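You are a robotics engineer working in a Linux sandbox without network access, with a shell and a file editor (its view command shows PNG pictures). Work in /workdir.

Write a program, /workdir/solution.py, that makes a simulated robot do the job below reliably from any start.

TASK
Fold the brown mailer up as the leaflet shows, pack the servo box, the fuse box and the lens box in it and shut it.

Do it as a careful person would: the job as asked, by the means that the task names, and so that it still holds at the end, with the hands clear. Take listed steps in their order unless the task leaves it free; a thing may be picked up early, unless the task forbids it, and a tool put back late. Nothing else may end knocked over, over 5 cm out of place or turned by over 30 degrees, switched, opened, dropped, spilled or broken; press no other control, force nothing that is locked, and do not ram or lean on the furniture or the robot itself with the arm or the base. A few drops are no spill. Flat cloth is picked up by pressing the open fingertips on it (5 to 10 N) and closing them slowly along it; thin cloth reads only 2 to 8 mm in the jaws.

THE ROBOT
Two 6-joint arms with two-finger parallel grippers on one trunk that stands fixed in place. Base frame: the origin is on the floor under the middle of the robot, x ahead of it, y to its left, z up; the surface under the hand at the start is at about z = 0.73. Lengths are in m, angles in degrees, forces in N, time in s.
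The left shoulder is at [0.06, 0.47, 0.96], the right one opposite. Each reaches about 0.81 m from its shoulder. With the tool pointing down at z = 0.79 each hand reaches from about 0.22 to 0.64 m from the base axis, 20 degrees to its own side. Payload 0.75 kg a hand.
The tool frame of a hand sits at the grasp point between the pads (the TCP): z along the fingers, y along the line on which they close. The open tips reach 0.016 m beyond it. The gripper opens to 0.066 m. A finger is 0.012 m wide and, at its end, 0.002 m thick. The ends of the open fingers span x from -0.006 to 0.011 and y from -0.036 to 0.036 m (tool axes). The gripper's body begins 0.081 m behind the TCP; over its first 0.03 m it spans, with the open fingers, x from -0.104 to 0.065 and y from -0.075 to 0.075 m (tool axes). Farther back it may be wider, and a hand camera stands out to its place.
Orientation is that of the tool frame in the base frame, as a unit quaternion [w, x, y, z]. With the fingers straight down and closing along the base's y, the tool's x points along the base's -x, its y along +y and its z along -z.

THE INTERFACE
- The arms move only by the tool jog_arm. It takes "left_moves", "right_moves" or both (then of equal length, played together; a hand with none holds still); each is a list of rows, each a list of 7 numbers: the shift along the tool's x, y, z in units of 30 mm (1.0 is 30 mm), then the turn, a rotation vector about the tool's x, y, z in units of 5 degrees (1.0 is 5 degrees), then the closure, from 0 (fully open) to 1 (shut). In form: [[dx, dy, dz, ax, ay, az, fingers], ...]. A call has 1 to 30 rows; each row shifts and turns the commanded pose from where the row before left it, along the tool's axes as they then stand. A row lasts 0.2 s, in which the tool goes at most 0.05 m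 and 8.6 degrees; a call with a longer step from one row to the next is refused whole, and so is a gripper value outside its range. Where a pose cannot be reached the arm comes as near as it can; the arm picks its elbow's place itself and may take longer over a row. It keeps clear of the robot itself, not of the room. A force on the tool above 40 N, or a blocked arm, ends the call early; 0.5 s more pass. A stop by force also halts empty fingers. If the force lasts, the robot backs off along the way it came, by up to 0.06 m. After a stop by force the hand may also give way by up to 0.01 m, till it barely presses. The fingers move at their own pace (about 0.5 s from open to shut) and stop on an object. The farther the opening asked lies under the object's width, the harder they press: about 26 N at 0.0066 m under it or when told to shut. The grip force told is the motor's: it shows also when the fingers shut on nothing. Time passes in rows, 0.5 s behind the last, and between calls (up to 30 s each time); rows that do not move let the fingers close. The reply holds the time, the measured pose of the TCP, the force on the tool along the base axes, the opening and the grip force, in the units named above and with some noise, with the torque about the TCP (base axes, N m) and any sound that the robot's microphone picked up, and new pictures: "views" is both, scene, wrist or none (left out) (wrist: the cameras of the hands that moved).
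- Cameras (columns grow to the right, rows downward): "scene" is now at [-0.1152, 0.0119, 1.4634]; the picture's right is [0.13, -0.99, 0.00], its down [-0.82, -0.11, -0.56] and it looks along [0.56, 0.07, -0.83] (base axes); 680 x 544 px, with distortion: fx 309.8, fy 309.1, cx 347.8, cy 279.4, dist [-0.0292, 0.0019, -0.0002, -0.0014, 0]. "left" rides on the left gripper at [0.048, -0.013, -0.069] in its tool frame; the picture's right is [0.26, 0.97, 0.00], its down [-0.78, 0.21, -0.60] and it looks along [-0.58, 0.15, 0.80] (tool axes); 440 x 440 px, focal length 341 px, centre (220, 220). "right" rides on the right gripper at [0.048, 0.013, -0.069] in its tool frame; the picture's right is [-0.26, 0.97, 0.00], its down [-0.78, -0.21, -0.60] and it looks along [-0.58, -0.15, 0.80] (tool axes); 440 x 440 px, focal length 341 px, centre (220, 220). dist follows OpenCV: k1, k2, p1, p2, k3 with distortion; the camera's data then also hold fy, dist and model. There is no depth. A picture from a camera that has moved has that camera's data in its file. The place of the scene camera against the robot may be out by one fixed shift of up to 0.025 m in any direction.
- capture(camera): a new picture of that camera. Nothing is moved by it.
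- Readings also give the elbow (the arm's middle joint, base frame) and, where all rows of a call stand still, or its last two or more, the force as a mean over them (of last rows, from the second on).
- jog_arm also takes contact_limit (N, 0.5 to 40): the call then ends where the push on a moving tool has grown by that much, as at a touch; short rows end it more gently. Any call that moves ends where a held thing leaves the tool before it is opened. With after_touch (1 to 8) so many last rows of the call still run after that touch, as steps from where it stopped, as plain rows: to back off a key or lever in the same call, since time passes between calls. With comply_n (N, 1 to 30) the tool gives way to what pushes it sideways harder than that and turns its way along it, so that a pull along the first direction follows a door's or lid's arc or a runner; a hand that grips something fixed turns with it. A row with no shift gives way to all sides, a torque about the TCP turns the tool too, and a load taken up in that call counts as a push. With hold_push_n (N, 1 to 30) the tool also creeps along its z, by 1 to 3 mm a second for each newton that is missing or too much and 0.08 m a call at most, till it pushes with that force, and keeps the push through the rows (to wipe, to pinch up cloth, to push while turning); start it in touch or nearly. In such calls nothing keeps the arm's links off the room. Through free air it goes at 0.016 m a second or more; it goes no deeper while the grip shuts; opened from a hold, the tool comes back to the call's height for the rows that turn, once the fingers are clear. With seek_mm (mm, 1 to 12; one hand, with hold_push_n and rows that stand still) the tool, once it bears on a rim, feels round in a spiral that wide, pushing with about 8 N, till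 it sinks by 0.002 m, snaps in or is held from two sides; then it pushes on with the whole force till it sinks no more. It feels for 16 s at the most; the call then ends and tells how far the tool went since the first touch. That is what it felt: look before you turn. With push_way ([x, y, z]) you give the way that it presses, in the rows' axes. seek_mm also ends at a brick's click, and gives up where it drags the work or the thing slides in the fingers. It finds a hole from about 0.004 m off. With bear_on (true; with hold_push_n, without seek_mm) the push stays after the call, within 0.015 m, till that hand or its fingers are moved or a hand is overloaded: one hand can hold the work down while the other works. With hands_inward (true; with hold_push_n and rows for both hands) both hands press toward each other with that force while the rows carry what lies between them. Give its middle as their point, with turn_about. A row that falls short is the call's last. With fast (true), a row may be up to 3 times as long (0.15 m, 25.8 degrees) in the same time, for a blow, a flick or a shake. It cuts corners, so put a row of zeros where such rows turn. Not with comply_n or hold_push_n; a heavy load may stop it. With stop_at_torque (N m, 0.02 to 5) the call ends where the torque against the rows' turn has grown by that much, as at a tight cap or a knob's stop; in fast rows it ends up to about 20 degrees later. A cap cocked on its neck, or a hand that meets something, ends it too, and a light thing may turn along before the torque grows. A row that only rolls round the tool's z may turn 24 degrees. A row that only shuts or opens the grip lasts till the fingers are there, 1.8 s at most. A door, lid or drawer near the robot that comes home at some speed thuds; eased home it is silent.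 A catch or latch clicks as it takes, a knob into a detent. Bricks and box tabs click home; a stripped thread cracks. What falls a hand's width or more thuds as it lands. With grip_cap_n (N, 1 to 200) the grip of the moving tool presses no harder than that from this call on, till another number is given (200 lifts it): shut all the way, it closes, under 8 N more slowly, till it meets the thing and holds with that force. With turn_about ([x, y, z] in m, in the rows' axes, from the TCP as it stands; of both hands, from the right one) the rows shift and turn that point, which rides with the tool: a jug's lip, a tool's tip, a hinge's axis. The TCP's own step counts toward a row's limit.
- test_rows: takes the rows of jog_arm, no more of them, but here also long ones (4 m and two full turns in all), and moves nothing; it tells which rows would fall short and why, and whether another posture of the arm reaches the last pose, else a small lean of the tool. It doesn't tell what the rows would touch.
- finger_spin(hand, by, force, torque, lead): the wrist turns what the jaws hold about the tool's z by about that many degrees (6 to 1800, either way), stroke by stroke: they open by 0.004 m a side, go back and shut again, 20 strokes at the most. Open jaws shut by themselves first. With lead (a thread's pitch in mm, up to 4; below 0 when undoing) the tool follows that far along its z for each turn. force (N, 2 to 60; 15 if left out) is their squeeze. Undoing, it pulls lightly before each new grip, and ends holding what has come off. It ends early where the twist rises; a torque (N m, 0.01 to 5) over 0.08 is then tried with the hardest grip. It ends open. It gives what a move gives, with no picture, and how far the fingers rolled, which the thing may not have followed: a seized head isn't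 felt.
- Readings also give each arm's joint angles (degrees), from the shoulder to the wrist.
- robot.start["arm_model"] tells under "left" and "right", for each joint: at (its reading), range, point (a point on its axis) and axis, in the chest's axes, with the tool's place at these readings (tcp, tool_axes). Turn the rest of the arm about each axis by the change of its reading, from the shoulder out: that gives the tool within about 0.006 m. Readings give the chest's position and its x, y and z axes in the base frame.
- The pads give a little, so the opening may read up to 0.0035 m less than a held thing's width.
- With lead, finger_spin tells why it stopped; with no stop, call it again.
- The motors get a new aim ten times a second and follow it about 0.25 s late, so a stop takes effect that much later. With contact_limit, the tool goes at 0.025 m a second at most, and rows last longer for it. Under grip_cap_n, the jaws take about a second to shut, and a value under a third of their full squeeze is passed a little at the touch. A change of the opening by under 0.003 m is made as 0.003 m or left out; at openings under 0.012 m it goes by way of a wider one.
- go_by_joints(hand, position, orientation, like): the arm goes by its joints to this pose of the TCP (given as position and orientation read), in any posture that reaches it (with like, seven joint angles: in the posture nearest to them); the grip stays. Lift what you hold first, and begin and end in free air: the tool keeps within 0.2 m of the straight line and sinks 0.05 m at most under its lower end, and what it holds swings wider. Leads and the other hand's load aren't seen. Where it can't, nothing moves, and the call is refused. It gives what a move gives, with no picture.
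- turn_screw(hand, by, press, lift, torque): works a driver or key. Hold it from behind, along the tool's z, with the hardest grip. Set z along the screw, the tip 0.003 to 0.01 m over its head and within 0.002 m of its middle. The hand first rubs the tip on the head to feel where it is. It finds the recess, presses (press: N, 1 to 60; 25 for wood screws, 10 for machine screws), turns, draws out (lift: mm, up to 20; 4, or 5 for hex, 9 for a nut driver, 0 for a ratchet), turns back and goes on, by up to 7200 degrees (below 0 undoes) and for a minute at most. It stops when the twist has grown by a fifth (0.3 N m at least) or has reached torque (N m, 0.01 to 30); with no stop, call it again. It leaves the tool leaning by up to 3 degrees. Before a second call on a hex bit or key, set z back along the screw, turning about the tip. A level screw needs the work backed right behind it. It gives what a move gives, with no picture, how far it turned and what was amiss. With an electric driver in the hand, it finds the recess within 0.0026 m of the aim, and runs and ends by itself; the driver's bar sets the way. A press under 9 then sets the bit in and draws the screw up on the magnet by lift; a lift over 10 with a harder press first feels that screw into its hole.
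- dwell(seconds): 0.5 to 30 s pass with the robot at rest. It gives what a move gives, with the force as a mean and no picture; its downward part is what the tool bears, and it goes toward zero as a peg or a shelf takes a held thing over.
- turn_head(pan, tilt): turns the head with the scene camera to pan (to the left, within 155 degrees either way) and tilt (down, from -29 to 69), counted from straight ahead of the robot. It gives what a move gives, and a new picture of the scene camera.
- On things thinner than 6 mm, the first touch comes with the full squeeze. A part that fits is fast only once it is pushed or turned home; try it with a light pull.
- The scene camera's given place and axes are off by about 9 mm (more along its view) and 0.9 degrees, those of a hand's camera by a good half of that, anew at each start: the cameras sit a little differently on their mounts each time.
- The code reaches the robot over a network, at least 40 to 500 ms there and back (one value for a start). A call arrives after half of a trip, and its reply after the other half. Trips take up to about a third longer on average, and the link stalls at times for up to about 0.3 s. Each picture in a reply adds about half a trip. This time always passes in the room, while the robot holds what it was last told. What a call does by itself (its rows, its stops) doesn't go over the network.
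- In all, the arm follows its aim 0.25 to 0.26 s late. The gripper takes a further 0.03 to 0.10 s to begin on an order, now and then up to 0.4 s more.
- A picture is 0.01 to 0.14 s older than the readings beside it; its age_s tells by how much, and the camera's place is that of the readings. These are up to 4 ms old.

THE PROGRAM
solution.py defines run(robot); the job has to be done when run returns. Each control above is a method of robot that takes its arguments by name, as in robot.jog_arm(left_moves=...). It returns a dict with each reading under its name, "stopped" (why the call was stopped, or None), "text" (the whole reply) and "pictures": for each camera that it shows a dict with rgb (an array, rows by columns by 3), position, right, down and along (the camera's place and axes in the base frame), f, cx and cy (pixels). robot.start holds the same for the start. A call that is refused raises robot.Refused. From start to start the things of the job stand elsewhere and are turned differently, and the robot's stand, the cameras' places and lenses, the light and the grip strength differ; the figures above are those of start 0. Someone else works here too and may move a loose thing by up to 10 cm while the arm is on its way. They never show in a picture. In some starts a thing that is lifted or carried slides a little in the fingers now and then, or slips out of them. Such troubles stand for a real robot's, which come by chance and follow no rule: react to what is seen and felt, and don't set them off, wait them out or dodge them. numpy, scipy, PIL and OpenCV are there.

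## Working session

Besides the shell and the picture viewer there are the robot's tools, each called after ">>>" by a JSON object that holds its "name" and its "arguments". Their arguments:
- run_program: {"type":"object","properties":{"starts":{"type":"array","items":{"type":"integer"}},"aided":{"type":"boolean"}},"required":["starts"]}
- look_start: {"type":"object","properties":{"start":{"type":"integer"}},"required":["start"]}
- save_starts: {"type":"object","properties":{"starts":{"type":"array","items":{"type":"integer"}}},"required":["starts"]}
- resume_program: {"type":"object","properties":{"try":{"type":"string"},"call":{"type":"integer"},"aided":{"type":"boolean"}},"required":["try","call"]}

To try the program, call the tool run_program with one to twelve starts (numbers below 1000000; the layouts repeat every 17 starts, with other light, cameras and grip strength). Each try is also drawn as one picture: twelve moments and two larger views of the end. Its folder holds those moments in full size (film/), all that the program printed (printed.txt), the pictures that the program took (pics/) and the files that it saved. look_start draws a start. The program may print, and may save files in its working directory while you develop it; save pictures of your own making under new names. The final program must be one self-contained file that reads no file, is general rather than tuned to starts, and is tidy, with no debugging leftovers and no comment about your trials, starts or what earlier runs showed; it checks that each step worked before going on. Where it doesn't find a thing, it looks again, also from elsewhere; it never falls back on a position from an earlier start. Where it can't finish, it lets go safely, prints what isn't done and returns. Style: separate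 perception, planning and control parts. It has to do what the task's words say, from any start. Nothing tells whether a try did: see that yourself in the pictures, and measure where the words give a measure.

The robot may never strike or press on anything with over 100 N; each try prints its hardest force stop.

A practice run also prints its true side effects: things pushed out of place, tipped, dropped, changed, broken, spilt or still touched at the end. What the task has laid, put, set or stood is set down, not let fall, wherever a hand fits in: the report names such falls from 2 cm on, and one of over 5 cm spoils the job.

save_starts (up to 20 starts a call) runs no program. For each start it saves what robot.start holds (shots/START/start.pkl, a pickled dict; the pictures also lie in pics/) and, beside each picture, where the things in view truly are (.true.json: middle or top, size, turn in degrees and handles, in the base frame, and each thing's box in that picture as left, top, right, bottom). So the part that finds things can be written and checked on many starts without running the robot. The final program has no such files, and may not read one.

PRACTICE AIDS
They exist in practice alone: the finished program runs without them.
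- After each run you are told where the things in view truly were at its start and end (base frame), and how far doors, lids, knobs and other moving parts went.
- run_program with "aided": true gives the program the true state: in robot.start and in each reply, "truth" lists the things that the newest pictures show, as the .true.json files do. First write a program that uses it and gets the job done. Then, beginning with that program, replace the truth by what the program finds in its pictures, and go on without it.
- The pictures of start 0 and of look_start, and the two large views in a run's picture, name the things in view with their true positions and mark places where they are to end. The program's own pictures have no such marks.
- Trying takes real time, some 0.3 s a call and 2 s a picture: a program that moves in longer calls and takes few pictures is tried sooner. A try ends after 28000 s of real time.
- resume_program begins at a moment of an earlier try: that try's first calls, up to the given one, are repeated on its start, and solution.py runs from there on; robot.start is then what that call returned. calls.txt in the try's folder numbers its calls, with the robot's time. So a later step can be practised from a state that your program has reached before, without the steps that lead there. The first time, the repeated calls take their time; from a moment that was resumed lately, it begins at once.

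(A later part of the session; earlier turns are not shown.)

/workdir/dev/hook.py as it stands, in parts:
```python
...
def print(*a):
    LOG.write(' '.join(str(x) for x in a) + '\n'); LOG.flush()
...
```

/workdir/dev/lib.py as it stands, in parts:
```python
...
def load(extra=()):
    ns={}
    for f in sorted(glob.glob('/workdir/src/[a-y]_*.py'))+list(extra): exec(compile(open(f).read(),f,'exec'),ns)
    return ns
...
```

```bash
cd /workdir; cat src/m_skills.py
```

```text
FREE_GRIP = {"grip_cap_n": 200}
TOWING_PUSH = 11


class Skills:
    """Looking, travelling and holding: what all steps of the job are made of."""

    def __init__(self, robot):
        self.rig = Rig(robot)
        self.belief = self.rig.belief
        self.bay, self.boxes, self.last_views = None, {}, {}
        self.failed_grasps = {name: [] for name in BOX_SIZE}
        self.former = {}  # the angles that folds had before the latest work on them
        self.extremes = []  # the least and the greatest angles that folds may have after a mishap

    def view(self, camera):
        self.last_views[camera] = self.rig.view(camera)
        return self.last_views[camera]

    def look(self, *hands, slip=0.7 * MM, earlier=()):
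        """Updates the belief from the scene camera and some hands' cameras; the mailer may have moved by `slip`."""
        self.belief.unsettle(slip, 0.7)
        outcome = updated(self.belief, [*map(self.view, ("scene", *hands)), *earlier], self.former)
        self.belief.adopt(outcome.belief)
        return outcome

    def visit_vantage(self, hand, hinges, prior, earlier):
        """Takes a hand's camera, if it can, to where it sees some hinges best, from another side than `earlier`."""
        joints = {h: read_joints(self.rig.reply, h) for h in SIDE}
        view = self.last_views[hand].imagined(joints, {h: self.rig.opening(h) for h in SIDE})
        doubtful = self.belief.copy()
        doubtful.cov = prior.cov
        for pose in best_vantages(doubtful, self.obstacles(hand), view, hinges, earlier)[:6]:
            with contextlib.suppress(NoWay):
                self.travel(hand, pose, hold=2)
                return True
        return False

    def measure(self, hand, hinges, least=2):
        """Looks at some hinges till their angles are known; where there is room, from at least so many sides."""
        prior, views = self.belief.copy(), []
        while len(views) < 4 and self.visit_vantage(hand, hinges, prior, views):
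            self.belief.adopt(prior)
            missed = self.look(hand, slip=3 * MM, earlier=views).missed
            views.append(self.last_views[hand])
            if all(self.belief.knows(name) and len(views) >= least + (name in missed) for name in hinges):
                break
        if not all(map(self.belief.knows, hinges)):
            raise Failure(f"the {hinges[0]} part is not to be seen")
        self.former = {}

    def obstacles(self, hand, belief=None, without=None, load=(), other_at_home=False):
        other = OTHER[hand]
        pose = home(other) if other_at_home else self.rig.pose(other)
        clouds = [box_cloud(box) for box in self.boxes.values() if box.name != without]
        clouds.append(arm_cloud(other, upright_joints(other, pose.position, pose.axes), pose.grip))
        shapes = [(belief or self.belief).frames(folds) for folds in ({}, *self.extremes)]
        return Obstacles(hand, shapes, self.bay, np.vstack(clouds), load)

    def both_obstacles(self, **options):
        """The obstacles for each hand while the other is at home."""
        return {hand: self.obstacles(hand, other_at_home=True, **options) for hand in SIDE}

    def travel(self, hand, goal, **options):
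        if self.rig.pressing(hand):
            self.retire(hand)
        route = plan_route(self.obstacles(hand), self.rig.goal(hand), goal, waypoints(self.belief, hand))
        self.rig.go(hand, *route, **options)

    def approach(self, hand, plan, back=0.06):
        """Travels to just before the pose that plan() gives, looks again from there, and moves in."""
        for _ in range(3):
            pose = off_table(plan())
            self.travel(hand, above(pose, back), hold=2, **FREE_GRIP)
            self.look(hand)
            if np.linalg.norm(off_table(plan()).position - pose.position) < 0.012:
                pose = off_table(plan())
                self.rig.go(hand, above(pose, back), pose)
                return
        raise Failure("the mailer does not stay in its place")

    def retire(self, hand, back=0.06):
        """Lifts a hand off what it bears on or holds."""
        self.rig.exert(hand, 0)
        if self.rig.grips(hand):
            self.rig.grip(hand, grip_for(self.rig.opening(hand) / MM + 20), **FREE_GRIP)
        pose = self.rig.goal(hand)
        self.rig.go(hand, shifted(pose, 8 * MM * Z), above(pose, back))

    def go_home(self, hand):
        if np.linalg.norm(self.rig.goal(hand).position - home(hand).position) > 0.03:
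            self.travel(hand, home(hand), **FREE_GRIP)

    def let_go(self):
        """Frees both hands from wherever a step has left them, and takes them home."""
        for hand in (self.rig.last_moved, OTHER[self.rig.last_moved]):
            self.rig.exert(hand, 0)
            with contextlib.suppress(Failure):
                if self.rig.tip(hand)[2] < TABLE + 0.2:
                    self.rig.grip(hand, grip_for(self.rig.opening(hand) / MM + 10), **FREE_GRIP)
                    self.rig.shift(hand, 0.012 * Z, hold=1)
                    self.rig.back_out(hand, 0.06, step=0.012)
            with contextlib.suppress(Failure):
                self.travel(hand, home(hand), **FREE_GRIP)
            self.rig.jump(hand, home(hand))

    def recover(self):
        """Lets go after a mishap, and sees where the mailer is and how the folds stand that were being worked on."""
        self.let_go()
        before = self.belief.copy()
        doubtful = [name for name in HINGES if before.leeway(name) > 5]
        self.look(slip=0.01)
        for name in doubtful:
            self.belief.expect(name, before.fold(name), before.leeway(name))
        self.extremes = [{name: max(0, before.fold(name) + k * before.leeway(name)) for name in doubtful} for k in (-1.5, 1.5)]
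        for hand in SIDE:
            hinges = [name for name in doubtful if self.nearest_hand(name) == hand]
            if hinges:
                with contextlib.suppress(Failure):
                    self.measure(hand, hinges)
                with contextlib.suppress(Failure):
                    self.go_home(hand)
        self.extremes = []

    def nearest_hand(self, panel="floor"):
        return hand_for(self.belief.middle(panel)[1])

    def ensure(self, aim, done, act, tries=3):
        """Acts till an aim is seen to be reached; after a mishap the hands let go and all is looked at anew."""
        for _ in range(tries):
            if done():
                return
            try:
                act()
            except Failure as failure:
                print(f"While trying to {aim}: {failure}.")
                self.recover()
        if not done():
            raise Failure(f"could not {aim}")

    @contextlib.contextmanager
    def folding(self, outcomes):
        """Work on hinges: afterwards they are expected at the given (angle, spread), or after a mishap anywhere."""
        before, last_reply = {name: self.belief.fold(name) for name in outcomes}, self.rig.reply
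        self.former = {name: angle for name, angle in before.items() if abs(outcomes[name][0] - angle) > 12}
        try:
            yield
        except Failure:
            if self.rig.reply is not last_reply:
                for name, (angle, spread) in outcomes.items():
                    self.belief.expect(name, (angle + before[name]) / 2, max(spread, abs(angle - before[name]) / 3))
            raise
        for name, (angle, spread) in outcomes.items():
            self.belief.expect(name, angle, spread)

    def bear_on(self, hand, plan, force, finger=0, back=0.06):
        """Sets fingertips on the place that plan() gives and keeps pressing there."""
        if not self.rig.pressing(hand):
            self.approach(hand, lambda: shifted(plan(), 8 * MM * Z), back)
            self.rig.land(hand, plan())
            self.rig.press(hand, force, finger)

    def anchor(self, hand):
        """Holds the blank down with both fingers, rocking the hand till they bear alike."""
        rig = self.rig
        if not rig.pressing(hand):
            self.bear_on(hand, lambda: anchor_pose(self.belief, hand), 20)
            self.belief.doubt(hand + " inner", 4)
            for _ in range(4):
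                pose = rig.goal(hand)
                axis = unit(np.cross(pose.axes[:, 1], Z))
                torque = rig.torque(hand) @ axis
                if abs(torque) < 0.22:
                    break
                rig.go(hand, swung(pose, pose.position + pose.axes @ TIP, axis, np.clip(0.8 * torque, -0.6, 0.6)), hold=2)

    def tow(self, place):
        """Slides the mailer toward a place under a fingertip of each hand."""
        rig = self.rig
        holds, place = tow_plan(self.belief, self.both_obstacles, place)
        for hand in SIDE:
            self.go_home(hand)
        for hand, hold in holds.items():
            self.bear_on(hand, lambda: towing_pose(self.belief, hand, hold), TOWING_PUSH)
        start, offsets = self.belief.x[POSE].copy(), {hand: np.zeros(3) for hand in SIDE}
        held = {hand: rig.goal(hand)._replace(position=rig.pose(hand).position) for hand in SIDE}
        self.belief.x[POSE] = place
        self.belief.loosen(POSE, (5 * MM, 5 * MM, 0.04))
        for leg in np.split(np.linspace(start, place, 11)[1:], (4, 7, 9)):
            paths = {hand: [towed(held[hand], start, step) for step in leg] for hand in SIDE}
            for hand, path in paths.items():
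                rig.exert(hand, TOWING_PUSH * (0.33 * unit(path[-1].position - rig.pose(hand).position) - Z))
            rig.move({hand: [shifted(pose, offsets[hand]) for pose in paths[hand]] for hand in SIDE}, step=0.008)
            for hand, path in paths.items():
                offsets[hand] += 0.8 * (path[-1].position - rig.pose(hand).position) * (1, 1, 0)
        for hand in SIDE:
            rig.exert(hand, -TOWING_PUSH * Z)
        rig.move({hand: [shifted(rig.goal(hand), rig.lag(hand))] for hand in SIDE})
        for hand in SIDE:
            self.retire(hand)
        self.look(*SIDE)

    def bend(self, hand, hinge, top, pose, panel, force, seconds):
        """Pushes a hinge over to an angle, holds it there till the crease has set, and eases off."""
        rig = self.rig

        def normal(angle):
            return inner_normal(self.belief, panel, {hinge: angle})

        def short_of(angle):
            return shifted(pose(angle), -0.012 * normal(angle))

        self.approach(hand, lambda: short_of(self.belief.fold(hinge)))
        angles = np.linspace(self.belief.fold(hinge), top, 2 + int((top - self.belief.fold(hinge)) / 6))
        try:
            for part in np.array_split(angles, 2):
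                rig.exert(hand, force * normal(part[-1]))
                rig.go(hand, *map(pose, part), step=0.012, step_angle=3)
            rig.wait(seconds)
        finally:
            reached = min(angles, key=lambda angle: np.linalg.norm(pose(angle).position - rig.goal(hand).position))
            end = max(angles[0], 0.55 * reached - 15)
            rig.exert(hand, 0)
            rig.go(hand, *map(pose, np.linspace(reached, end, 6)), short_of(end), step=0.015)
        self.retire(hand)


class Boxes(Skills):
    """Finding and moving the small boxes."""

    def standing_height(self, place):
        frames, point = self.belief.frames(), vec(*place[:2], TABLE + CARD)[None]
        return CARD if min(panel_gap(frames, name, point) for name in PANELS) < 2 * MM else 0.0

    def sight_box(self, hand, name, near):
        """Updates a box's place from a hand's camera; tells whether the box is near that place."""
        box = fit_box(self.belief, self.view(hand), name, near, self.standing_height(near))
        low, high = box_range(self.bay)
        if box and np.all((low < box.place[:2]) & (box.place[:2] < high - 0.02)):
            self.boxes[name] = box
            return True
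        return False

    def inspect(self, name, near):
        """Looks closely at a place where a box may be."""
        target = vec(*near[:2], TABLE + BOX_HEIGHT)
        hands = sorted(SIDE, key=lambda hand: np.linalg.norm(target - SHOULDER[hand]))
        for hand, spin in itertools.product(hands[:1 + (abs(near[1]) < 0.1)], (0, 150)):
            pose = vantage_near(self.obstacles(hand), target, 0.2, 0, -20 * (spin > 0) + 20 * (spin == 0), spin, 0.025)
            if pose is not None:
                with contextlib.suppress(NoWay):
                    self.travel(hand, pose, hold=2)
                    if self.sight_box(hand, name, target):
                        return True
        return False

    def search_views(self):
        """Views of the bay: the scene camera's with the arms out of its way, then the hands' from above."""
        for hand in SIDE:
            self.go_home(hand)
        yield self.view("scene")
        middle = (self.bay.left + self.bay.right) / 2
        for hand, x, y in itertools.product(SIDE, (0.27, 0.46), (0.22, 0.05)):
            pose = vantage_near(self.obstacles(hand), vec(x, middle + SIDE[hand] * y, TABLE), 0.32, 0, 10, 90)
            if pose is not None:
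                self.go_home(OTHER[hand])
                self.travel(hand, pose, hold=2)
                yield self.view(hand)

    def find_box(self, name):
        """Searches the table for a box; the place where it has just been missed comes last."""
        last = self.boxes.pop(name, None)
        tried = [last.place[:2]] if last else []
        centre = last.place[:2] if last else vec(0.38, (self.bay.left + self.bay.right) / 2)
        for view in self.search_views():
            spots = spot_boxes(self.belief, view, name, self.bay)
            for spot in sorted(spots, key=lambda spot: np.linalg.norm(spot - centre) + (spot[1] > self.bay.left)):
                taken = [box.place[:2] for box in self.boxes.values()]
                if all(np.linalg.norm(spot - other) > 0.015 for other in tried + taken):
                    if self.inspect(name, spot):
                        return
                    tried.append(spot)
        if not (last and self.inspect(name, last.place)):
            raise Failure(f"the {name} box is not to be seen")

    def box(self, name):
        if name not in self.boxes:
            self.find_box(name)
        return self.boxes[name]

    def check_boxes(self, names):
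        """Finds those of some boxes again that the scene camera does not show where they were."""
        view = self.view("scene")
        for name in names:
            box = self.boxes.get(name)
            spots = spot_boxes(self.belief, view, name, self.bay)
            if box is None or not (any(np.linalg.norm(spot - box.place[:2]) < 0.015 for spot in spots)
                                   or self.inspect(name, box.place)):
                self.find_box(name)

    def grasps(self, name):
        """The grasps for a box; for one at the bay's border they may reach over it."""
        box = self.box(name)
        grasps = rated_grasps(box, self.both_obstacles(without=name))
        if not grasps:
            self.bay.clearings.append(box.place)
            grasps = rated_grasps(box, self.both_obstacles(without=name))
        return {grasp: room / (1 + self.failed_grasps[name].count(grasp)) for grasp, room in grasps.items()}

    def holds(self, hand, width):
        return width - 4.5 * MM < self.rig.opening(hand) < width + 2 * MM

    def pick(self, name, grasp):
        """Grips a box, if it is still where the grasp was planned; tells whether it does."""
        rig, hand, planned = self.rig, grasp.hand, self.boxes[name]
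        self.go_home(OTHER[hand])
        self.travel(hand, hover_pose(planned, grasp), hold=2, **FREE_GRIP)
        if not self.sight_box(hand, name, planned.place):
            self.find_box(name)
            return False
        turned = wrap(self.boxes[name].yaw - planned.yaw, 180)
        box = self.boxes[name] = self.boxes[name]._replace(yaw=planned.yaw + turned)
        if abs(turned) > 8 or np.linalg.norm(box.place - planned.place) > 8 * MM:
            return False
        pose = grasp_pose(box, grasp)
        rig.go(hand, shifted(pose, 0.025 * Z), hold=1)
        rig.land(hand, pose, step=0.006, hold=1)
        if rig.lag(hand)[2] < 4 * MM:
            rig.grip(hand, 1.0, hold=4, grip_cap_n=15)
            if self.holds(hand, grasp_width(box, grasp)):
                return True
            rig.grip(hand, pose.grip, **FREE_GRIP)
        rig.go(hand, shifted(pose, 0.025 * Z), hover_pose(box, grasp))
        return False

    def transfer(self, name, grasp, target, inside=False):
        """Carries a box, low over the table, to a target and sees where it has come to stand."""
        self.failed_grasps[name].append(tuple(grasp))
        if not self.pick(name, grasp):
            return
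        rig, hand, box = self.rig, grasp.hand, self.boxes[name]
        offset = (rig.pose(hand).position - grasp_pose(box, grasp).position) @ rig.goal(hand).axes * (1, 0, 1)
        held, over, down = (shifted(pose, pose.axes @ offset)._replace(grip=1.0)
                            for pose in (grasp_pose(box, grasp), way_in(target, grasp, inside), grasp_pose(target, grasp)))
        obstacles = self.obstacles(hand, without=name, load=(box_cloud(box) - held.position) @ held.axes)
        stops = [shifted(held, 0.025 * Z), over]
        beside = shifted(down, self.belief.point(-20, SIDE[hand] * 160, 28) - target.place)
        if inside and obstacles.room_at(beside) > CLEARANCE:
            stops.insert(1, beside)
        try:
            route = [pose for a, b in zip(stops, stops[1:])
                     for pose in plan_route(obstacles, a, b, waypoints(self.belief, hand))]
            rig.arms[hand].carrying = True
            rig.go(hand, stops[0], step=0.012)
            rig.go(hand, *route, hold=2)
            if not self.holds(hand, grasp_width(box, grasp)):
                raise Failure(f"the {name} box has slipped out")
            rig.go(hand, shifted(down, -0.028 * down.axes[:, 2]), step=0.015, hold=1)
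            rig.land(hand, shifted(down, 6 * MM * Z), step=0.008, hold=1)
            rig.land(hand, down, step=0.003, hold=1)
            if rig.lag(hand)[2] > 5 * MM:
                raise Failure(f"the {name} box does not go down into its place")
        except Failure:
            del self.boxes[name]
            if rig.arms[hand].carrying and self.holds(hand, grasp_width(box, grasp)):
                rig.go(hand, *plan_route(obstacles, rig.goal(hand), stops[0], waypoints(self.belief, hand)), hold=1)
                rig.land(hand, held, hold=1)
            raise
        finally:
            rig.arms[hand].carrying = False
        self.boxes[name], self.failed_grasps[name] = target, []
        rig.grip(hand, grasp_pose(target, grasp, 5).grip, **FREE_GRIP)
        rig.go(hand, way_in(target, grasp, inside), *([] if inside else [hover_pose(target, grasp)]), step=0.02, hold=2)
        if not (self.sight_box(hand, name, target.place) or self.inspect(name, target.place)):
            self.find_box(name)

    def park(self, names, zones, later=None):
        """Moves one of some boxes out of some zones, if it may be to where it is no hindrance later and easy to pack."""
        packing = supposed(self.belief, work_places(self.bay)[1], OPEN_BOX) if later else self.belief
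        for name in names:
            plan = parking_plan(self.box(name), self.grasps(name), self.bay, self.both_obstacles(without=name), zones, later,
                                slot(packing, name), self.both_obstacles(belief=packing, without=name))
            if plan:
                return self.transfer(name, *plan)
        raise NoWay(f"no free place for the {' or '.join(names)} box")

    def make_room(self, needed, later):
        """Clears the outlines `needed` of boxes, and as far as there is room also those needed `later`."""
        def standing_in(zones):
            return [name for name in BOX_SIZE if zones.gap(self.box(name)) < 2 * MM]

        needed, later = Zones(needed), Zones(later)
        self.check_boxes(BOX_SIZE)
        self.ensure("move the boxes out of the way", lambda: not standing_in(needed),
                    lambda: self.park(standing_in(needed), needed, later), tries=8)
```

```bash
cd /workdir; cat src/g_poses.py; tail -130 runs/108_start309/calls.txt | tr '\n' ';'
```

```text
def pushing_pose(belief, hinge, angle, spot, axes, grip=1.0, finger=0, panel=None, folds=None):
    """The pose whose fingers hold a hinge at an angle by bearing on a panel's outer face.

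    The fingertip is near `spot` (flat u, v in mm); where the finger's flank would meet the panel first,
    the hand stands back by that much.
    """
    panel = panel or hinge
    rotation, shift = belief.frames({**(folds or {}), hinge: angle})[panel]
    pose = at_tip(rotation @ vec(*spot, 0) * MM + shift, axes, grip, finger)
    flat = (finger_cloud(pose, finger) - shift) @ rotation
    intrusion = flat[beside_panel(panel, flat) < 1.5 * MM, 2].max(initial=0)
    return pose._replace(position=pose.position - intrusion * rotation[:, 2])


def inner_normal(belief, panel, folds):
    return belief.frames(folds)[panel][0][:, 2]


def anchor_pose(belief, hand):
    """Both open fingers on a flat side wall, which keeps the blank from sliding and from turning."""
    u = np.clip(284 - belief.point(0, SIDE[hand] * 180, 0)[0] / MM, 0, 38)
    return at_tip(belief.point(u, SIDE[hand] * 151, 5), belief.axes @ attitude(hand, 32, 0, -90), grip_for(min(66, 104 - 2 * u)))


TowHold = namedtuple("TowHold", "panel u v angles")


def towing_pose(belief, hand, hold):
    """The fingertips together on a flat panel; the hand's attitude does not follow the mailer's."""
    return at_tip(belief.point(hold.u, SIDE[hand] * hold.v, 5), attitude(hand, *hold.angles), 0.94)


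def carried(pose, start, end):
    """Where a hand that grips the mailer goes when that goes from one place to another."""
    return shifted(swung(pose, vec(*start[:2], 0), Z, np.degrees(end[2] - start[2])), vec(*(end - start)[:2], 0))


def towed(pose, start, end):
    """Where a hand goes when the spot under its fingertips goes with the mailer from one place to another."""
    spot = (pose.position + pose.axes @ TIP - vec(*start[:2], 0)) * (1, 1, 0)
    return shifted(pose, vec(*(end - start)[:2], 0) + turn(Z, end[2] - start[2]) @ spot - spot)


Nip = namedtuple("Nip", "panel spot finger tilt roll gap push squeeze")
NIP_LEVEL = -3.6  # the roll at which one finger stands on the card and the other just bears on the table


def nip_for(hand, part):
    """How a hand creases up a flat panel; `finger` is the one that stands on the card."""
    s = SIDE[hand]
    return {"inner": Nip(hand + " inner", (0, 216 * s), -s, 0, 42, 5, 15, 6),
            "wing": Nip(hand + " wing", (184, 132.4 * s), -s, -28, 33, 8, 15, 6),
            "flat front": Nip("front", (-115.7, -35 * s), s, -12, 28, 3.5, 19, 11),
            "front": Nip("front", (-115.7, -35 * s), s, -25, 40, 3.5, 19, 12)}[part]


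def nip_axes(outward, nip, roll):
    closing = -nip.finger * outward
    upright = np.array([np.cross(closing, -Z), closing, -Z]).T
    return rot(np.cross(outward, Z), roll) @ rot(closing, nip.tilt) @ upright


def tilt_rise(nip):
    """How much higher the middle of a tilted fingertip is than its lower corner."""
    return 5.75 * MM * abs(np.sin(np.radians(nip.tilt)))


def nip_pose(belief, nip, roll, opening=FULL_OPENING):
    """One finger stands on the card behind a hinge, the other at the panel's edge; a roll lifts that edge."""
    outward = belief.axes @ PANELS[nip.panel].outward
    foot = belief.point(*nip.spot, 3.3) - (FULL_OPENING - nip.gap * MM) * outward
    rise = tilt_rise(nip) + 2.5 * MM * np.sin(np.radians(roll))
    return at_tip(foot + Z * rise, nip_axes(outward, nip, roll), grip_for(opening / MM), nip.finger)


def curl_pose(belief, nip, start, angle):
    """The outer finger of the nip, turning the front wall over from the angle `start`."""
    inward = belief.axes @ X
    roll, tilt, under = (np.interp(angle, (55, 90), ends)
                         for ends in ((0, -12), (nip.tilt, -18), (min(59 * np.sin(np.radians(start)) - 4, 18), 21)))
    downward, nip = rot(belief.axes @ Y, max(angle, 84 + roll)) @ inward, nip._replace(tilt=tilt)
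    point = belief.point(*nip.spot, 0, "front", {"front": angle}) + under * MM * downward
    grip = np.interp(angle, (25, 80), (0, 0.5))
    return at_tip(point + Z * tilt_rise(nip), nip_axes(-inward, nip, roll), grip, -nip.finger)


def scoop_pose(belief, hand, v):
    """The hand leaning over, its lower finger on the table, to slide under a wing."""
    s = SIDE[hand]
    return at_tip(belief.point(184, s * v, 4.5), belief.axes @ attitude(hand, 52), 0.0, s)


def wing_hold_pose(belief, hand, back, grip=1.0):
    """The hand holding a wing while the back wall, and the lid with it, stand at an angle."""
    s, wing, along = SIDE[hand], hand + " wing", scoop_pose(belief, hand, 0).axes[:, 2]
    closing = -unit(np.cross(along, belief.axes @ rot(-Y, back) @ X))
    folds = {"back": back, wing: np.degrees(np.arctan(np.tan(np.radians(36)) * np.cos(np.radians(back))))}
    axes = np.array([np.cross(closing, along), closing, along]).T
    pose = at_tip(belief.point(184, s * 110, 1.5, wing, folds), axes, grip, s)
    hinge = belief.point(184, s * 82, 1.5, wing, folds), belief.frames(folds)[wing][0] @ PANELS[wing].axis
    return swung(pose, *hinge, np.interp(back, (50, 100), (0, -12)))


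def back_push_pose(belief, hand, angle):
    """Shut fingers turning the back wall by the tuck; at first the hand's bulk is turned away from the leaflet."""
    lean, spin = (np.interp(angle, (40, 75, 95, 135), values) for values in ((60, 45, 45, 20), (90, 0, 0, 0)))
    axes = belief.axes @ attitude(hand, lean, 0, spin)
    return pushing_pose(belief, "back", angle, (np.interp(angle, (60, 130), (235, 248)), SIDE[hand] * 55), axes, panel="tuck")


def ear_push_pose(belief, hand, wall, angle):
    """Shut fingers turning an ear in; that first draws its wall upright, and then pushes it back out."""
    share, pushed_out = angle / 150, 90 if wall in belief.settled else 68
    dragged = np.interp(angle, (0, 40, 90, 150), (belief.fold(wall), 90, 90, pushed_out))
    if wall == "front":
        u, angles = -77, (45 - 5 * share, 3 + 10 * share, -25)
    else:
        u, angles = 85, (53 - 10 * share, -1 - 32 * share, 40)
    axes = belief.axes @ attitude(hand, *angles)
    return pushing_pose(belief, f"{hand} {wall} ear", angle, (u, SIDE[hand] * 128), axes, folds={wall: dragged})


UPRIGHT = 88  # the angle of front and back wall at which a side wall rolls freely over their ears


def floor_hold_pose(belief, hand):
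    """The fingertips together on the floor, clear of the far side wall's swing."""
    return at_tip(belief.point(-4, SIDE[hand] * 22, 5), belief.axes @ attitude(hand, 15, -10, -90), 0.94)


def ear_span_pose(belief, hand, walls, start):
    """The fingers lying across the sloping tops of a side's two ears, like the keystone of an arch.

    Their opening then sets the angles `walls` of front and back wall, which stood at `start` when the fingers landed.
    """
    s, along = SIDE[hand], np.interp(np.mean(start), (60, 74), (45, 37))
    folds = dict(zip(("front", "back"), walls))
    front, back = (belief.point(way * (130.8 - 0.635 * along), s * (89.7 + along), 1.5, f"{hand} {wall} ear", folds)
                   for way, wall in zip((-1, 1), folds))
    run, _, rise = belief.axes.T @ (back - front)
    axes = belief.axes @ attitude(hand, 62, -np.degrees(np.arctan2(rise, run)), 90)
    return Pose((front + back) / 2 - axes @ vec(10.6, 0, 7) * MM, axes, grip_for(np.hypot(run, rise) / MM - 12.4))


WALL_LIFTING = (  # outer, top and inner fold; the finger's reach past the inner hinge; lean, pitch, spin; opening; u; push
    (0, 0, 20, 48, 44, 0, 90, 40, 8, 0),
    (2, 3, 42, 48, 47, 0, 90, 40, 8, 1),
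    (8, 6, 50, 46, 54, 0, 90, 40, 8, 1),
    (13, 7, 44, 22, 54, 0, 90, 40, 0, 1),
    (24, 7, 36, 19, 48, 0, 90, 40, 0, 2),
    (48, 8, 34, 20, 45, 0, 90, 40, 0, 2),
    (88, 8, 34, 22, 40, 0, 90, 40, 0, 2),
    (62, 4, 28, 22, 42, 0, 90, 40, 0, 1),
    (40, 0, 20, 22, 44, 0, 90, 40, 0, 0))
WALL_ROLLING = (
    (90, 6, 34, 3.7, 12, -19, 180, 34, 8, 3),
    (91, 40, 38, 3.7, 8, -22, 180, 34, 8, 9),
    (91, 68, 38, 5, 3, -24, 180, 34, 8, 7),
    (91, 88, 42, 8, 0, -24, 180, 34, 8, 4),
    (90, 94, 48, 27, 0, -24, 180, 38, 8, 2),
    (90, 96, 60, 52, 0, -24, 180, 38, 8, 1))


def wall_hinges(hand):
    return [f"{hand} {part}" for part in ("outer", "top", "inner")]


def side_ears(hand):
    return [f"{hand} front ear", f"{hand} back ear"]


def locked_folds(hand):
    """The angles at which a locked side wall holds itself, its ears and the walls that they hang on."""
    return dict(zip(wall_hinges(hand) + side_ears(hand) + ["front", "back"], (90, 86, 94, 90, 90, 89, 90)))


def lifting_keys(belief, hand):
    """Key values for sliding a finger under a side wall's edge, swinging the wall up and letting it spring back."""
    keys = np.array(WALL_LIFTING, float)
    keys[0, :3] = [belief.fold(name) for name in wall_hinges(hand)] - vec(0, 0, 3)
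    keys[1:7, :3] = np.maximum(keys[1:7, :3], keys[0, :3] + (0, 0, 12))
    return keys


def rolling_keys(belief, hand):
    """Key values for pushing a half-raised side wall upright and rolling it over its ears."""
    folds, keys = vec(*map(belief.fold, wall_hinges(hand))), np.array(WALL_ROLLING, float)
    if folds[1:].sum() > 66:
        return clawing_keys(folds)
    keys[:4, 1:3] = np.maximum(keys[:4, 1:3], folds[1:])
    rising = np.repeat(keys[:1], 2, 0)
    rising[:, :3] = folds, (folds + keys[0, :3]) / 2
    slope = rising[:, 0] + np.minimum(rising[:, 1:3].sum(1), 35)
    for column, values in zip((4, 5, 6), ((36, 26, 17, 12), (-3, -8, -14, -19), (115, 135, 160, 180))):
        rising[:, column] = np.interp(slope, (60, 75, 100, 130), values)
    return np.vstack([rising, keys])


def clawing_keys(folds):
    """Key values for a wall that is curled already: the outer finger raises it and the inner one folds it down."""
    low, upright = vec(-12, 38, -7, 126, 66, -22, 1), vec(-12, 12, -19, 180, 45, 8, 2)
    stages = [(outer, *between_keys([low, upright], np.interp(outer, (45, 90), (0, 1)))) for outer in np.linspace(folds[0], 90, 3)]
    stages += [(90, -28, 4, -24, 180, 40, 8, 2), (90, -46, 0, -24, 180, 34, 8, 2)]
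    return np.array([(outer, *folds[1:], *rest) for outer, *rest in stages])


def wall_pose(belief, hand, keys):
    """The finger that lifts a side wall or rolls it over its ears, and the direction in which it pushes."""
    *angles, reach, lean, pitch, spin, opening, u, _ = keys
    folds, s = dict(zip(wall_hinges(hand), angles)), SIDE[hand]
    panel, finger = (hand + " inner", s) if reach > 0 else (hand + " outer", -s)
    axes = belief.axes @ attitude(hand, lean, pitch, spin)
    pose = pushing_pose(belief, panel, folds[panel], (u, s * (159 + reach)), axes, grip_for(opening), finger, folds=folds)
    return off_table(pose, 1.5 * MM), inner_normal(belief, panel, folds)


def over_wall_pose(belief, hand, u, v, z, opening):
    return at_tip(belief.point(u, SIDE[hand] * v, z), belief.axes @ attitude(hand, 0, -24, 180), grip_for(opening))


def wall_pinch_pose(belief, hand, opening):
    """The jaws round a rolled side wall at this opening, the outer finger at the outer wall."""
    return over_wall_pose(belief, hand, 8, 94.5 - opening / 2, 12, opening)


def inside_hold_pose(belief, hand, box):
    """Shut fingers on a packed box, which holds the mailer down."""
    spot = box.place + belief.axes @ vec(*{"left": (-6, -10), "right": (8, 8)}[hand], 0) * MM
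    return at_tip(spot + Z * (BOX_HEIGHT + 2 * MM), belief.axes @ attitude(hand, 0, -29, 180))


def wall_hold_pose(belief, hand, opening):
    """The jaws astride a side wall's upper outer edge, the hand leaning out of the lid's way."""
    return at_tip(belief.point(0, SIDE[hand] * 90, 59), belief.axes @ attitude(hand, 55), grip_for(opening))


def tuck_hold_pose(belief, hand, angle, grip=1.0):
    point = belief.point(256, SIDE[hand] * 58, 1.5, "tuck", {"tuck": angle})
    return at_tip(point, belief.axes @ attitude(hand, 72, -angle, -90), grip)


def wing_pose(belief, hand, angle):
    """One finger behind the lid, the other folding a wing toward it."""
    s, opening = SIDE[hand], np.interp(angle, (0, 100, 120, 140, 160, 175), (52, 48, 41, 30, 19, 9))
    axes = belief.axes @ attitude(hand, 70, 0, -90)
    return pushing_pose(belief, hand + " wing", angle, (172, s * 120), axes, grip_for(opening), s)


def crease_pose(belief, hand, lid, tuck):
    """The fingers on the root of the tuck, drawing the lid forward."""
    share = np.clip((lid + tuck - 60) / 116, 0, 1)
    axes = belief.axes @ attitude(hand, 35 - 28 * share, -5 - 44 * share)
    return pushing_pose(belief, "tuck", tuck, (238.5, -SIDE[hand] * 30), axes, 0.94, folds={"lid": lid})


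def straddle_pose(belief, hand, lid, tuck, reach=31):
    """One finger on the tuck and one on the lid, astride their crease."""
    s, opening = SIDE[hand], 2 * reach * np.cos(np.radians(tuck / 2)) + 3.3
    axes = belief.axes @ attitude(hand, 12, 90 - lid - tuck / 2, 90)
    return pushing_pose(belief, "tuck", tuck, (225.5 + reach, -s * 30), axes, grip_for(opening), -s, folds={"lid": lid})


def lid_press_pose(belief, hand, lid, opening=52, pitch=-12):
    s, axes = SIDE[hand], belief.axes @ attitude(hand, 12, pitch, 90)
    return pushing_pose(belief, "lid", lid, (194.5, -s * 30), axes, grip_for(opening), s)
674 1573.9 s jog_arm;675 1575.2 s jog_arm;676 1582.5 s jog_arm;677 1585.2 s jog_arm;678 1585.4 s capture;679 1585.8 s capture;680 1596.7 s jog_arm;681 1596.9 s capture;682 1597.1 s capture;683 1609.8 s jog_arm;684 1610.0 s capture;685 1610.2 s capture;686 1613.2 s jog_arm;687 1615.4 s jog_arm;688 1616.9 s jog_arm;689 1618.4 s jog_arm;690 1620.4 s jog_arm;691 1621.9 s jog_arm;692 1623.8 s jog_arm;693 1634.5 s dwell;694 1637.0 s jog_arm;695 1638.1 s jog_arm;696 1641.6 s jog_arm;697 1641.8 s capture;698 1642.1 s capture;699 1656.2 s jog_arm;700 1663.0 s jog_arm;701 1664.9 s jog_arm;702 1665.0 s capture;703 1665.3 s capture;704 1671.3 s jog_arm;705 1672.7 s jog_arm;706 1680.2 s jog_arm;707 1683.7 s jog_arm;708 1692.4 s jog_arm;709 1693.7 s jog_arm;710 1695.1 s jog_arm;711 1696.0 s jog_arm;712 1696.9 s jog_arm;713 1703.8 s jog_arm;714 1703.9 s capture;715 1704.2 s capture;716 1707.0 s jog_arm;717 1709.2 s jog_arm;718 1710.7 s jog_arm;719 1712.2 s jog_arm;720 1714.2 s jog_arm;721 1715.8 s jog_arm;722 1717.7 s jog_arm;723 1728.3 s dwell;724 1730.8 s jog_arm;725 1732.1 s jog_arm;726 1735.5 s jog_arm;727 1735.6 s capture;728 1735.9 s capture;729 1752.1 s jog_arm;730 1757.4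 s jog_arm;731 1757.5 s capture;732 1757.8 s capture;733 1768.8 s jog_arm;734 1771.3 s jog_arm;735 1772.4 s jog_arm;736 1773.7 s jog_arm;737 1781.3 s jog_arm;738 1786.3 s jog_arm;739 1786.5 s capture;740 1786.7 s capture;741 1789.0 s jog_arm;742 1790.1 s jog_arm;743 1791.8 s jog_arm;744 1792.7 s jog_arm;745 1794.2 s jog_arm;746 1800.3 s jog_arm;747 1800.5 s capture;748 1800.8 s capture;749 1803.0 s jog_arm;750 1804.1 s jog_arm;751 1805.9 s jog_arm;752 1807.5 s jog_arm;753 1809.4 s jog_arm;754 1811.0 s jog_arm;755 1812.6 s jog_arm;756 1814.1 s jog_arm;757 1824.9 s dwell;758 1828.2 s jog_arm;759 1829.5 s jog_arm;760 1837.2 s jog_arm;761 1837.3 s capture;762 1837.6 s capture;763 1846.3 s jog_arm;764 1846.5 s capture;765 1846.7 s capture;766 1861.0 s jog_arm;767 1866.3 s jog_arm;768 1866.5 s capture;769 1866.8 s capture;770 1869.4 s jog_arm;771 1871.1 s jog_arm;772 1872.6 s jog_arm;773 1873.8 s jog_arm;774 1875.4 s jog_arm;775 1877.0 s jog_arm;776 1878.6 s jog_arm;777 1879.7 s jog_arm;778 1880.8 s jog_arm;779 1881.9 s jog_arm;780 1883.0 s jog_arm;781 1885.3 s jog_arm;782 1887.1 s jog_arm;783 1888.0 s jog_arm;784 1888.9 s jog_arm;785 1899.6 s dwell;786 1901.1 s jog_arm;787 1902.8 s jog_arm;788 1906.7 s jog_arm;789 1915.0 s jog_arm;790 1918.9 s jog_arm;791 1919.2 s capture;792 1919.4 s capture;793 1930.1 s jog_arm;794 1930.2 s capture;795 1930.5 s capture;796 1937.3 s jog_arm;797 1938.4 s jog_arm;798 1940.1 s jog_arm;799 1947.2 s jog_arm;800 1952.3 s jog_arm;801 1953.2 s go_by_joints;802 1954.2 s jog_arm;803 1955.1 s go_by_joints;
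```

```bash
cd /workdir; sed -n 615,682p runs/108_start309/calls.txt | tr '\n' ';'; echo; ls runs/108_start309/pics | grep png | sort -n | tail -62 | tr '\n' ' '
```

```text
615 1410.0 s jog_arm;616 1411.9 s jog_arm;617 1414.4 s jog_arm;618 1417.0 s jog_arm;619 1423.8 s jog_arm;620 1429.6 s jog_arm;621 1431.3 s jog_arm;622 1432.8 s jog_arm;623 1434.3 s jog_arm;624 1435.8 s jog_arm;625 1437.9 s jog_arm;626 1438.1 s capture;627 1446.4 s jog_arm;628 1449.8 s jog_arm;629 1454.3 s jog_arm;630 1454.5 s capture;631 1456.2 s jog_arm;632 1458.3 s jog_arm;633 1460.5 s jog_arm;634 1462.4 s jog_arm;635 1469.2 s jog_arm;636 1470.4 s jog_arm;637 1472.1 s jog_arm;638 1473.6 s jog_arm;639 1475.1 s jog_arm;640 1476.5 s jog_arm;641 1478.7 s jog_arm;642 1478.8 s capture;643 1488.2 s jog_arm;644 1494.9 s jog_arm;645 1499.4 s jog_arm;646 1499.5 s capture;647 1501.2 s jog_arm;648 1503.1 s jog_arm;649 1505.6 s jog_arm;650 1512.8 s jog_arm;651 1519.5 s jog_arm;652 1526.2 s jog_arm;653 1527.5 s jog_arm;654 1529.1 s jog_arm;655 1530.6 s jog_arm;656 1532.2 s jog_arm;657 1533.7 s jog_arm;658 1535.8 s jog_arm;659 1535.9 s capture;660 1538.4 s jog_arm;661 1539.7 s jog_arm;662 1541.0 s jog_arm;663 1541.9 s jog_arm;664 1542.7 s jog_arm;665 1549.7 s jog_arm;666 1550.7 s jog_arm;667 1550.9 s capture;668 1551.2 s capture;669 1554.8 s jog_arm;670 1557.5 s jog_arm;671 1563.3 s jog_arm;672 1569.9 s dwell;673 1572.4 s jog_arm;674 1573.9 s jog_arm;675 1575.2 s jog_arm;676 1582.5 s jog_arm;677 1585.2 s jog_arm;678 1585.4 s capture;679 1585.8 s capture;680 1596.7 s jog_arm;681 1596.9 s capture;682 1597.1 s capture;
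456_right.png 458_scene.png 459_right.png 461_scene.png 462_right.png 470_scene.png 471_left.png 492_scene.png 493_left.png 497_scene.png 498_right.png 505_scene.png 506_left.png 510_scene.png 511_left.png 560_scene.png 561_left.png 568_scene.png 569_right.png 590_scene.png 591_right.png 594_scene.png 595_right.png 643_scene.png 645_right.png 657_right.png 661_left.png 674_left.png 678_left.png 691_left.png 699_scene.png 700_right.png 710_scene.png 711_right.png 713_scene.png 714_right.png 716_scene.png 717_right.png 729_scene.png 730_right.png 734_scene.png 735_right.png 746_scene.png 747_left.png 759_scene.png 760_left.png 763_scene.png 764_left.png 771_scene.png 772_right.png 779_scene.png 780_left.png 793_scene.png 794_left.png 796_scene.png 797_left.png 800_scene.png 801_left.png 823_scene.png 824_left.png 826_scene.png 827_left.png 
```

```bash
cd /workdir; for s in 300 304 307 309; do echo == $s; grep go_by runs/108_start$s/calls.txt | tr '\n' ';'; echo; done; n=$(grep go_by runs/108_start309/calls.txt | sed -n 3p | cut -d' ' -f1); sed -n $((n-25)),$((n+25))p runs/108_start309/calls.txt | tr '\n' ';'
```

```text
== 300
1 1.4 s go_by_joints;2 4.0 s go_by_joints;456 1179.5 s go_by_joints;461 1192.2 s go_by_joints;527 1347.3 s go_by_joints;532 1359.4 s go_by_joints;609 1512.1 s go_by_joints;615 1527.7 s go_by_joints;819 2137.8 s go_by_joints;821 2140.0 s go_by_joints;
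== 304
1 1.2 s go_by_joints;2 4.0 s go_by_joints;476 1053.8 s go_by_joints;481 1065.3 s go_by_joints;559 1204.4 s go_by_joints;565 1219.1 s go_by_joints;604 1342.9 s go_by_joints;606 1344.8 s go_by_joints;795 1842.8 s go_by_joints;797 1844.4 s go_by_joints;
== 307
1 1.9 s go_by_joints;2 4.0 s go_by_joints;450 1171.6 s go_by_joints;456 1186.3 s go_by_joints;518 1329.5 s go_by_joints;523 1342.5 s go_by_joints;600 1500.6 s go_by_joints;606 1517.0 s go_by_joints;806 2110.8 s go_by_joints;808 2113.2 s go_by_joints;
== 309
1 1.7 s go_by_joints;2 4.1 s go_by_joints;176 352.0 s go_by_joints;178 353.9 s go_by_joints;522 1233.0 s go_by_joints;527 1245.0 s go_by_joints;605 1388.7 s go_by_joints;611 1403.7 s go_by_joints;801 1953.2 s go_by_joints;803 1955.1 s go_by_joints;
151 305.3 s capture;152 307.8 s jog_arm;153 309.1 s jog_arm;154 310.0 s jog_arm;155 310.9 s jog_arm;156 312.0 s jog_arm;157 313.8 s jog_arm;158 316.1 s jog_arm;159 318.1 s jog_arm;160 319.5 s jog_arm;161 324.5 s jog_arm;162 324.7 s capture;163 325.0 s capture;164 334.6 s jog_arm;165 335.0 s capture;166 335.3 s capture;167 337.9 s jog_arm;168 339.3 s jog_arm;169 340.2 s jog_arm;170 341.2 s jog_arm;171 342.1 s jog_arm;172 343.4 s jog_arm;173 344.5 s jog_arm;174 346.2 s jog_arm;175 351.1 s jog_arm;176 352.0 s go_by_joints;177 352.9 s jog_arm;178 353.9 s go_by_joints;179 354.0 s capture;180 360.8 s jog_arm;181 361.0 s capture;182 361.3 s capture;183 369.9 s jog_arm;184 370.1 s capture;185 370.4 s capture;186 378.6 s jog_arm;187 383.9 s jog_arm;188 384.1 s capture;189 384.3 s capture;190 386.5 s jog_arm;191 387.8 s jog_arm;192 388.8 s jog_arm;193 389.7 s jog_arm;194 391.3 s jog_arm;195 393.2 s jog_arm;196 395.5 s jog_arm;197 397.4 s jog_arm;198 398.5 s jog_arm;199 403.4 s jog_arm;200 403.6 s capture;201 403.9 s capture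;
```

```bash
cd /workdir; python3 - <<'X'
import pickle,glob,numpy as np
# peak force readings by step tag across the logged runs of 105
from collections import defaultdict
peaks=defaultdict(list)
for r in sorted(glob.glob('runs/105_*')):
    log=pickle.load(open(r+'/log.pkl','rb'))
    best=defaultdict(float)
    for e in log:
        for h in e['arms']:
            f=np.linalg.norm(e['reply'][h+'_contact_force']); best[e['tag']]=max(best[e['tag']],f)
    for k,v in best.items(): peaks[k].append(v)
for k,v in sorted(peaks.items(),key=lambda kv:-max(kv[1]))[:22]:
    print(f'{k:50s} max {max(v):.0f} mean {np.mean(v):.0f}  n={len(v)}',np.round(sorted(v)[-5:]))
X
```

```text
lift_edge/nip                                      max 37 mean 31  n=12 [31. 31. 32. 33. 37.]
lock_side/fold_wall/lock_wall                      max 33 mean 29  n=12 [30. 30. 30. 31. 33.]
anchor/bear_on/press                               max 29 mean 25  n=12 [24. 26. 26. 28. 29.]
tow/tow                                            max 28 mean 22  n=12 [22. 24. 26. 27. 28.]
hold_wall/bear_on/press                            max 28 mean 24  n=11 [25. 25. 26. 26. 28.]
lift/nip                                           max 28 mean 26  n=12 [27. 27. 27. 27. 28.]
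keep_in_place/put_in_place/tow                     max 28 mean 23  n=12 [23. 23. 24. 26. 28.]
by_the_wing/lift_edge/nip                          max 27 mean 22  n=12 [23. 23. 24. 26. 27.]
by_the_wing/anchor                                 max 26 mean 22  n=12 [23. 23. 26. 26. 26.]
turn_ear/keep_in_place/anchor                      max 25 mean 23  n=12 [23. 24. 25. 25. 25.]
lift_edge/nip/press                                max 25 mean 19  n=12 [18. 19. 22. 24. 25.]
lift/keep_in_place/anchor                          max 24 mean 21  n=12 [22. 23. 23. 23. 24.]
lift/nip/press                                     max 24 mean 19  n=12 [19. 19. 20. 21. 24.]
lock_side/stand_walls                              max 23 mean 20  n=12 [20. 21. 21. 22. 23.]
fold_wall/lock_wall/press                          max 23 mean 22  n=12 [22. 22. 22. 23. 23.]
lock_side/stand_walls/press                        max 22 mean 20  n=12 [20. 20. 20. 21. 22.]
bend/hold_inside/press                             max 19 mean 17  n=11 [17. 17. 17. 18. 19.]
park/transfer/land                                 max 18 mean 10  n=12 [10. 10. 11. 11. 18.]
measure/visit_vantage/travel                       max 18 mean 15  n=12 [16. 16. 17. 18. 18.]
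fold_wall/pinch_wall/press                         max 18 mean 16  n=12 [16. 16. 17. 17. 18.]
shut/tuck_in/press                                 max 18 mean 8  n=10 [ 6.  7.  7.  8. 18.]
transfer/pick/travel                               max 18 mean 12  n=12 [12. 13. 14. 15. 18.]
```

```bash
cd /workdir; grep -H "While trying\|Stopped" runs/10[3-8]_*/printed.txt runs/10[0-7]_*/log.txt 2>/dev/null | cut -c1-190; echo; sed -n 425,475p runs/108_start300/calls.txt | tr '\n' ';'; echo; echo; sed -n 420,470p runs/108_start307/calls.txt | tr '\n' ';'
```

```text
runs/103_start113/printed.txt:While trying to lock the left wall: a joint of the right arm is at its end.
runs/103_start121/printed.txt:While trying to fold the right inner part: a move was cut short (stopped in row 5 (right hand): the force on the tool passed its limit at 40 N (the readings are
runs/103_start121/printed.txt:While trying to lock the right wall: a joint of the left arm is at its end.
runs/104_start125/printed.txt:While trying to lock the left wall: a joint of the right arm is at its end.
runs/104_start129/printed.txt:While trying to fold the lid part: the left arm cannot reach [ 0.521 -0.192  0.852].
runs/104_start129/printed.txt:While trying to fold the lid part: the left arm cannot reach [ 0.527 -0.195  0.852].
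runs/104_start129/printed.txt:Stopped: could not fold the lid part. Not done: shut the lid.
runs/104_start214/printed.txt:While trying to lock the right wall: a joint of the left arm is at its end.
runs/104_start216/printed.txt:While trying to lock the right wall: a joint of the left arm is at its end.
runs/104_start217/printed.txt:While trying to pack the fuse box: no free place for the fuse box.
runs/108_start300/printed.txt:While trying to lock the left wall: a joint of the right arm is at its end.
runs/108_start304/printed.txt:While trying to pack the servo box: the servo box does not go down into its place.
runs/108_start307/printed.txt:While trying to lock the right wall: a joint of the left arm is at its end.
runs/108_start309/printed.txt:While trying to fold the left wing part: a move was cut short (stopped in row 2 (left hand): the force on the tool passed its limit at 40 N (the readings are fr
runs/100_start19/log.txt:While trying to lock the right wall: a joint of the left arm is at its end.
runs/100_start20/log.txt:While trying to lock the left wall: the wall does not give way.
runs/100_start21/log.txt:While trying to lock the left wall: the wall does not give way.
runs/100_start21/log.txt:While trying to lock the left wall: the wall does not give way.
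runs/100_start21/log.txt:While trying to lock the left wall: the wall does not give way.
runs/100_start21/log.txt:While trying to lock the left wall: the wall does not give way.
runs/100_start21/log.txt:While trying to lock the left wall: the wall does not give way.
runs/100_start23/log.txt:While trying to lock the left wall: the wall does not give way.
runs/100_start23/log.txt:While trying to lock the left wall: the wall does not give way.
runs/100_start23/log.txt:While trying to lock the left wall: the wall does not give way.
runs/100_start23/log.txt:While trying to lock the left wall: the wall does not give way.
runs/100_start23/log.txt:While trying to lock the left wall: the wall does not give way.
runs/100_start25/log.txt:While trying to lock the left wall: the wall does not give way.
runs/100_start26/log.txt:While trying to lock the left wall: the wall does not give way.
runs/100_start35/log.txt:While trying to lock the right wall: a joint of the left arm is at its end.
runs/100_start35/log.txt:While trying to lock the right wall: the wall does not give way.
runs/100_start35/log.txt:While trying to lock the right wall: the wall does not give way.
runs/100_start35/log.txt:While trying to lock the right wall: the wall does not give way.
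runs/100_start35/log.txt:While trying to lock the right wall: the wall does not give way.
runs/101_start28/log.txt:While trying to lock the left wall: a move was cut short (stopped in row 4 (left hand): the force on the tool passed its limit at 40 N (the readings are from after t
runs/101_start31/log.txt:While trying to lock the left wall: a joint of the right arm is at its end.
runs/101_start31/log.txt:While trying to pack the servo box: the servo box does not go down into its place.
runs/101_start35/log.txt:While trying to lock the right wall: a joint of the left arm is at its end.
runs/101_start39/log.txt:While trying to lock the left wall: a move was cut short (stopped in row 4 (left hand): the force on the tool passed its limit at 40 N (the readings are from after t
runs/101_start39/log.txt:While trying to lock the left wall: a move was cut short (stopped in row 4 (left hand): the force on the tool passed its limit at 40 N (the readings are from after t
runs/101_start39/log.txt:While trying to lock the left wall: a move was cut short (stopped in row 4 (left hand): the force on the tool passed its limit at 40 N (the readings are from after t
runs/101_start39/log.txt:While trying to lock the left wall: a move was cut short (stopped in row 5 (left hand): the force on the tool passed its limit at 40 N (the readings are from after t
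runs/101_start39/log.txt:While trying to lock the left wall: a move was cut short (stopped in row 3 (left hand): the force on the tool passed its limit at 40 N (the readings are from after t
runs/102_start32/log.txt:While trying to lock the left wall: a joint of the right arm is at its end.
runs/102_start39/log.txt:While trying to lock the left wall: a joint of the right arm is at its end.
runs/105_start113/log.txt:While trying to lock the left wall: a joint of the right arm is at its end.
runs/105_start52/log.txt:While trying to lock the right wall: a joint of the left arm is at its end.
runs/105_start52/log.txt:While trying to fold the lid part: the finger does not stay on the side wall.
runs/105_start52/log.txt:While trying to fold the lid part: the right arm cannot reach [0.4 0.  0.9].
runs/105_start52/log.txt:While trying to fold the lid part: the right arm cannot reach [0.4 0.  0.9].
runs/105_start54/log.txt:While trying to lock the left wall: a joint of the right arm is at its end.
runs/107_start52/log.txt:While trying to fold the lid part: INJECTED in crease_lid.
runs/107_start52/log.txt:While trying to fold the lid part: INJECTED in tuck_in.
runs/107_start52/log.txt:While trying to fold the lid part: INJECTED in tuck_in.

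425 1101.9 s jog_arm;426 1103.6 s jog_arm;427 1105.3 s jog_arm;428 1106.9 s jog_arm;429 1108.5 s jog_arm;430 1110.3 s jog_arm;431 1111.9 s jog_arm;432 1113.5 s jog_arm;433 1115.1 s jog_arm;434 1116.5 s jog_arm;435 1121.8 s jog_arm;436 1122.1 s capture;437 1122.5 s capture;438 1130.2 s jog_arm;439 1138.0 s jog_arm;440 1143.2 s jog_arm;441 1143.5 s capture;442 1144.0 s capture;443 1147.2 s jog_arm;444 1148.6 s jog_arm;445 1149.6 s jog_arm;446 1150.7 s jog_arm;447 1154.9 s jog_arm;448 1162.7 s jog_arm;449 1164.8 s jog_arm;450 1165.1 s capture;451 1165.6 s capture;452 1171.2 s jog_arm;453 1172.5 s jog_arm;454 1174.3 s jog_arm;455 1178.5 s jog_arm;456 1179.5 s go_by_joints;457 1181.1 s jog_arm;458 1182.3 s jog_arm;459 1184.1 s jog_arm;460 1191.1 s jog_arm;461 1192.2 s go_by_joints;462 1192.5 s capture;463 1200.0 s jog_arm;464 1200.3 s capture;465 1200.8 s capture;466 1212.0 s jog_arm;467 1212.3 s capture;468 1212.8 s capture;469 1232.8 s jog_arm;470 1239.6 s jog_arm;471 1239.9 s capture;472 1240.3 s capture;473 1243.5 s jog_arm;474 1245.0 s jog_arm;475 1246.0 s jog_arm;

420 1092.8 s jog_arm;421 1094.5 s jog_arm;422 1096.2 s jog_arm;423 1097.8 s jog_arm;424 1099.6 s jog_arm;425 1101.3 s jog_arm;426 1106.8 s jog_arm;427 1107.2 s capture;428 1107.7 s capture;429 1115.3 s jog_arm;430 1123.6 s jog_arm;431 1128.7 s jog_arm;432 1129.1 s capture;433 1129.6 s capture;434 1133.0 s jog_arm;435 1134.5 s jog_arm;436 1135.7 s jog_arm;437 1136.8 s jog_arm;438 1141.1 s jog_arm;439 1148.4 s jog_arm;440 1148.8 s capture;441 1149.3 s capture;442 1156.6 s jog_arm;443 1158.5 s jog_arm;444 1158.9 s capture;445 1159.5 s capture;446 1162.6 s jog_arm;447 1163.9 s jog_arm;448 1165.8 s jog_arm;449 1170.4 s jog_arm;450 1171.6 s go_by_joints;451 1173.0 s jog_arm;452 1174.4 s jog_arm;453 1176.3 s jog_arm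;454 1183.7 s jog_arm;455 1185.2 s jog_arm;456 1186.3 s go_by_joints;457 1186.7 s capture;458 1194.0 s jog_arm;459 1194.5 s capture;460 1195.0 s capture;461 1206.0 s jog_arm;462 1206.4 s capture;463 1206.9 s capture;464 1219.8 s jog_arm;465 1226.9 s jog_arm;466 1227.2 s capture;467 1227.8 s capture;468 1230.5 s jog_arm;469 1232.1 s jog_arm;470 1233.1 s jog_arm;
```

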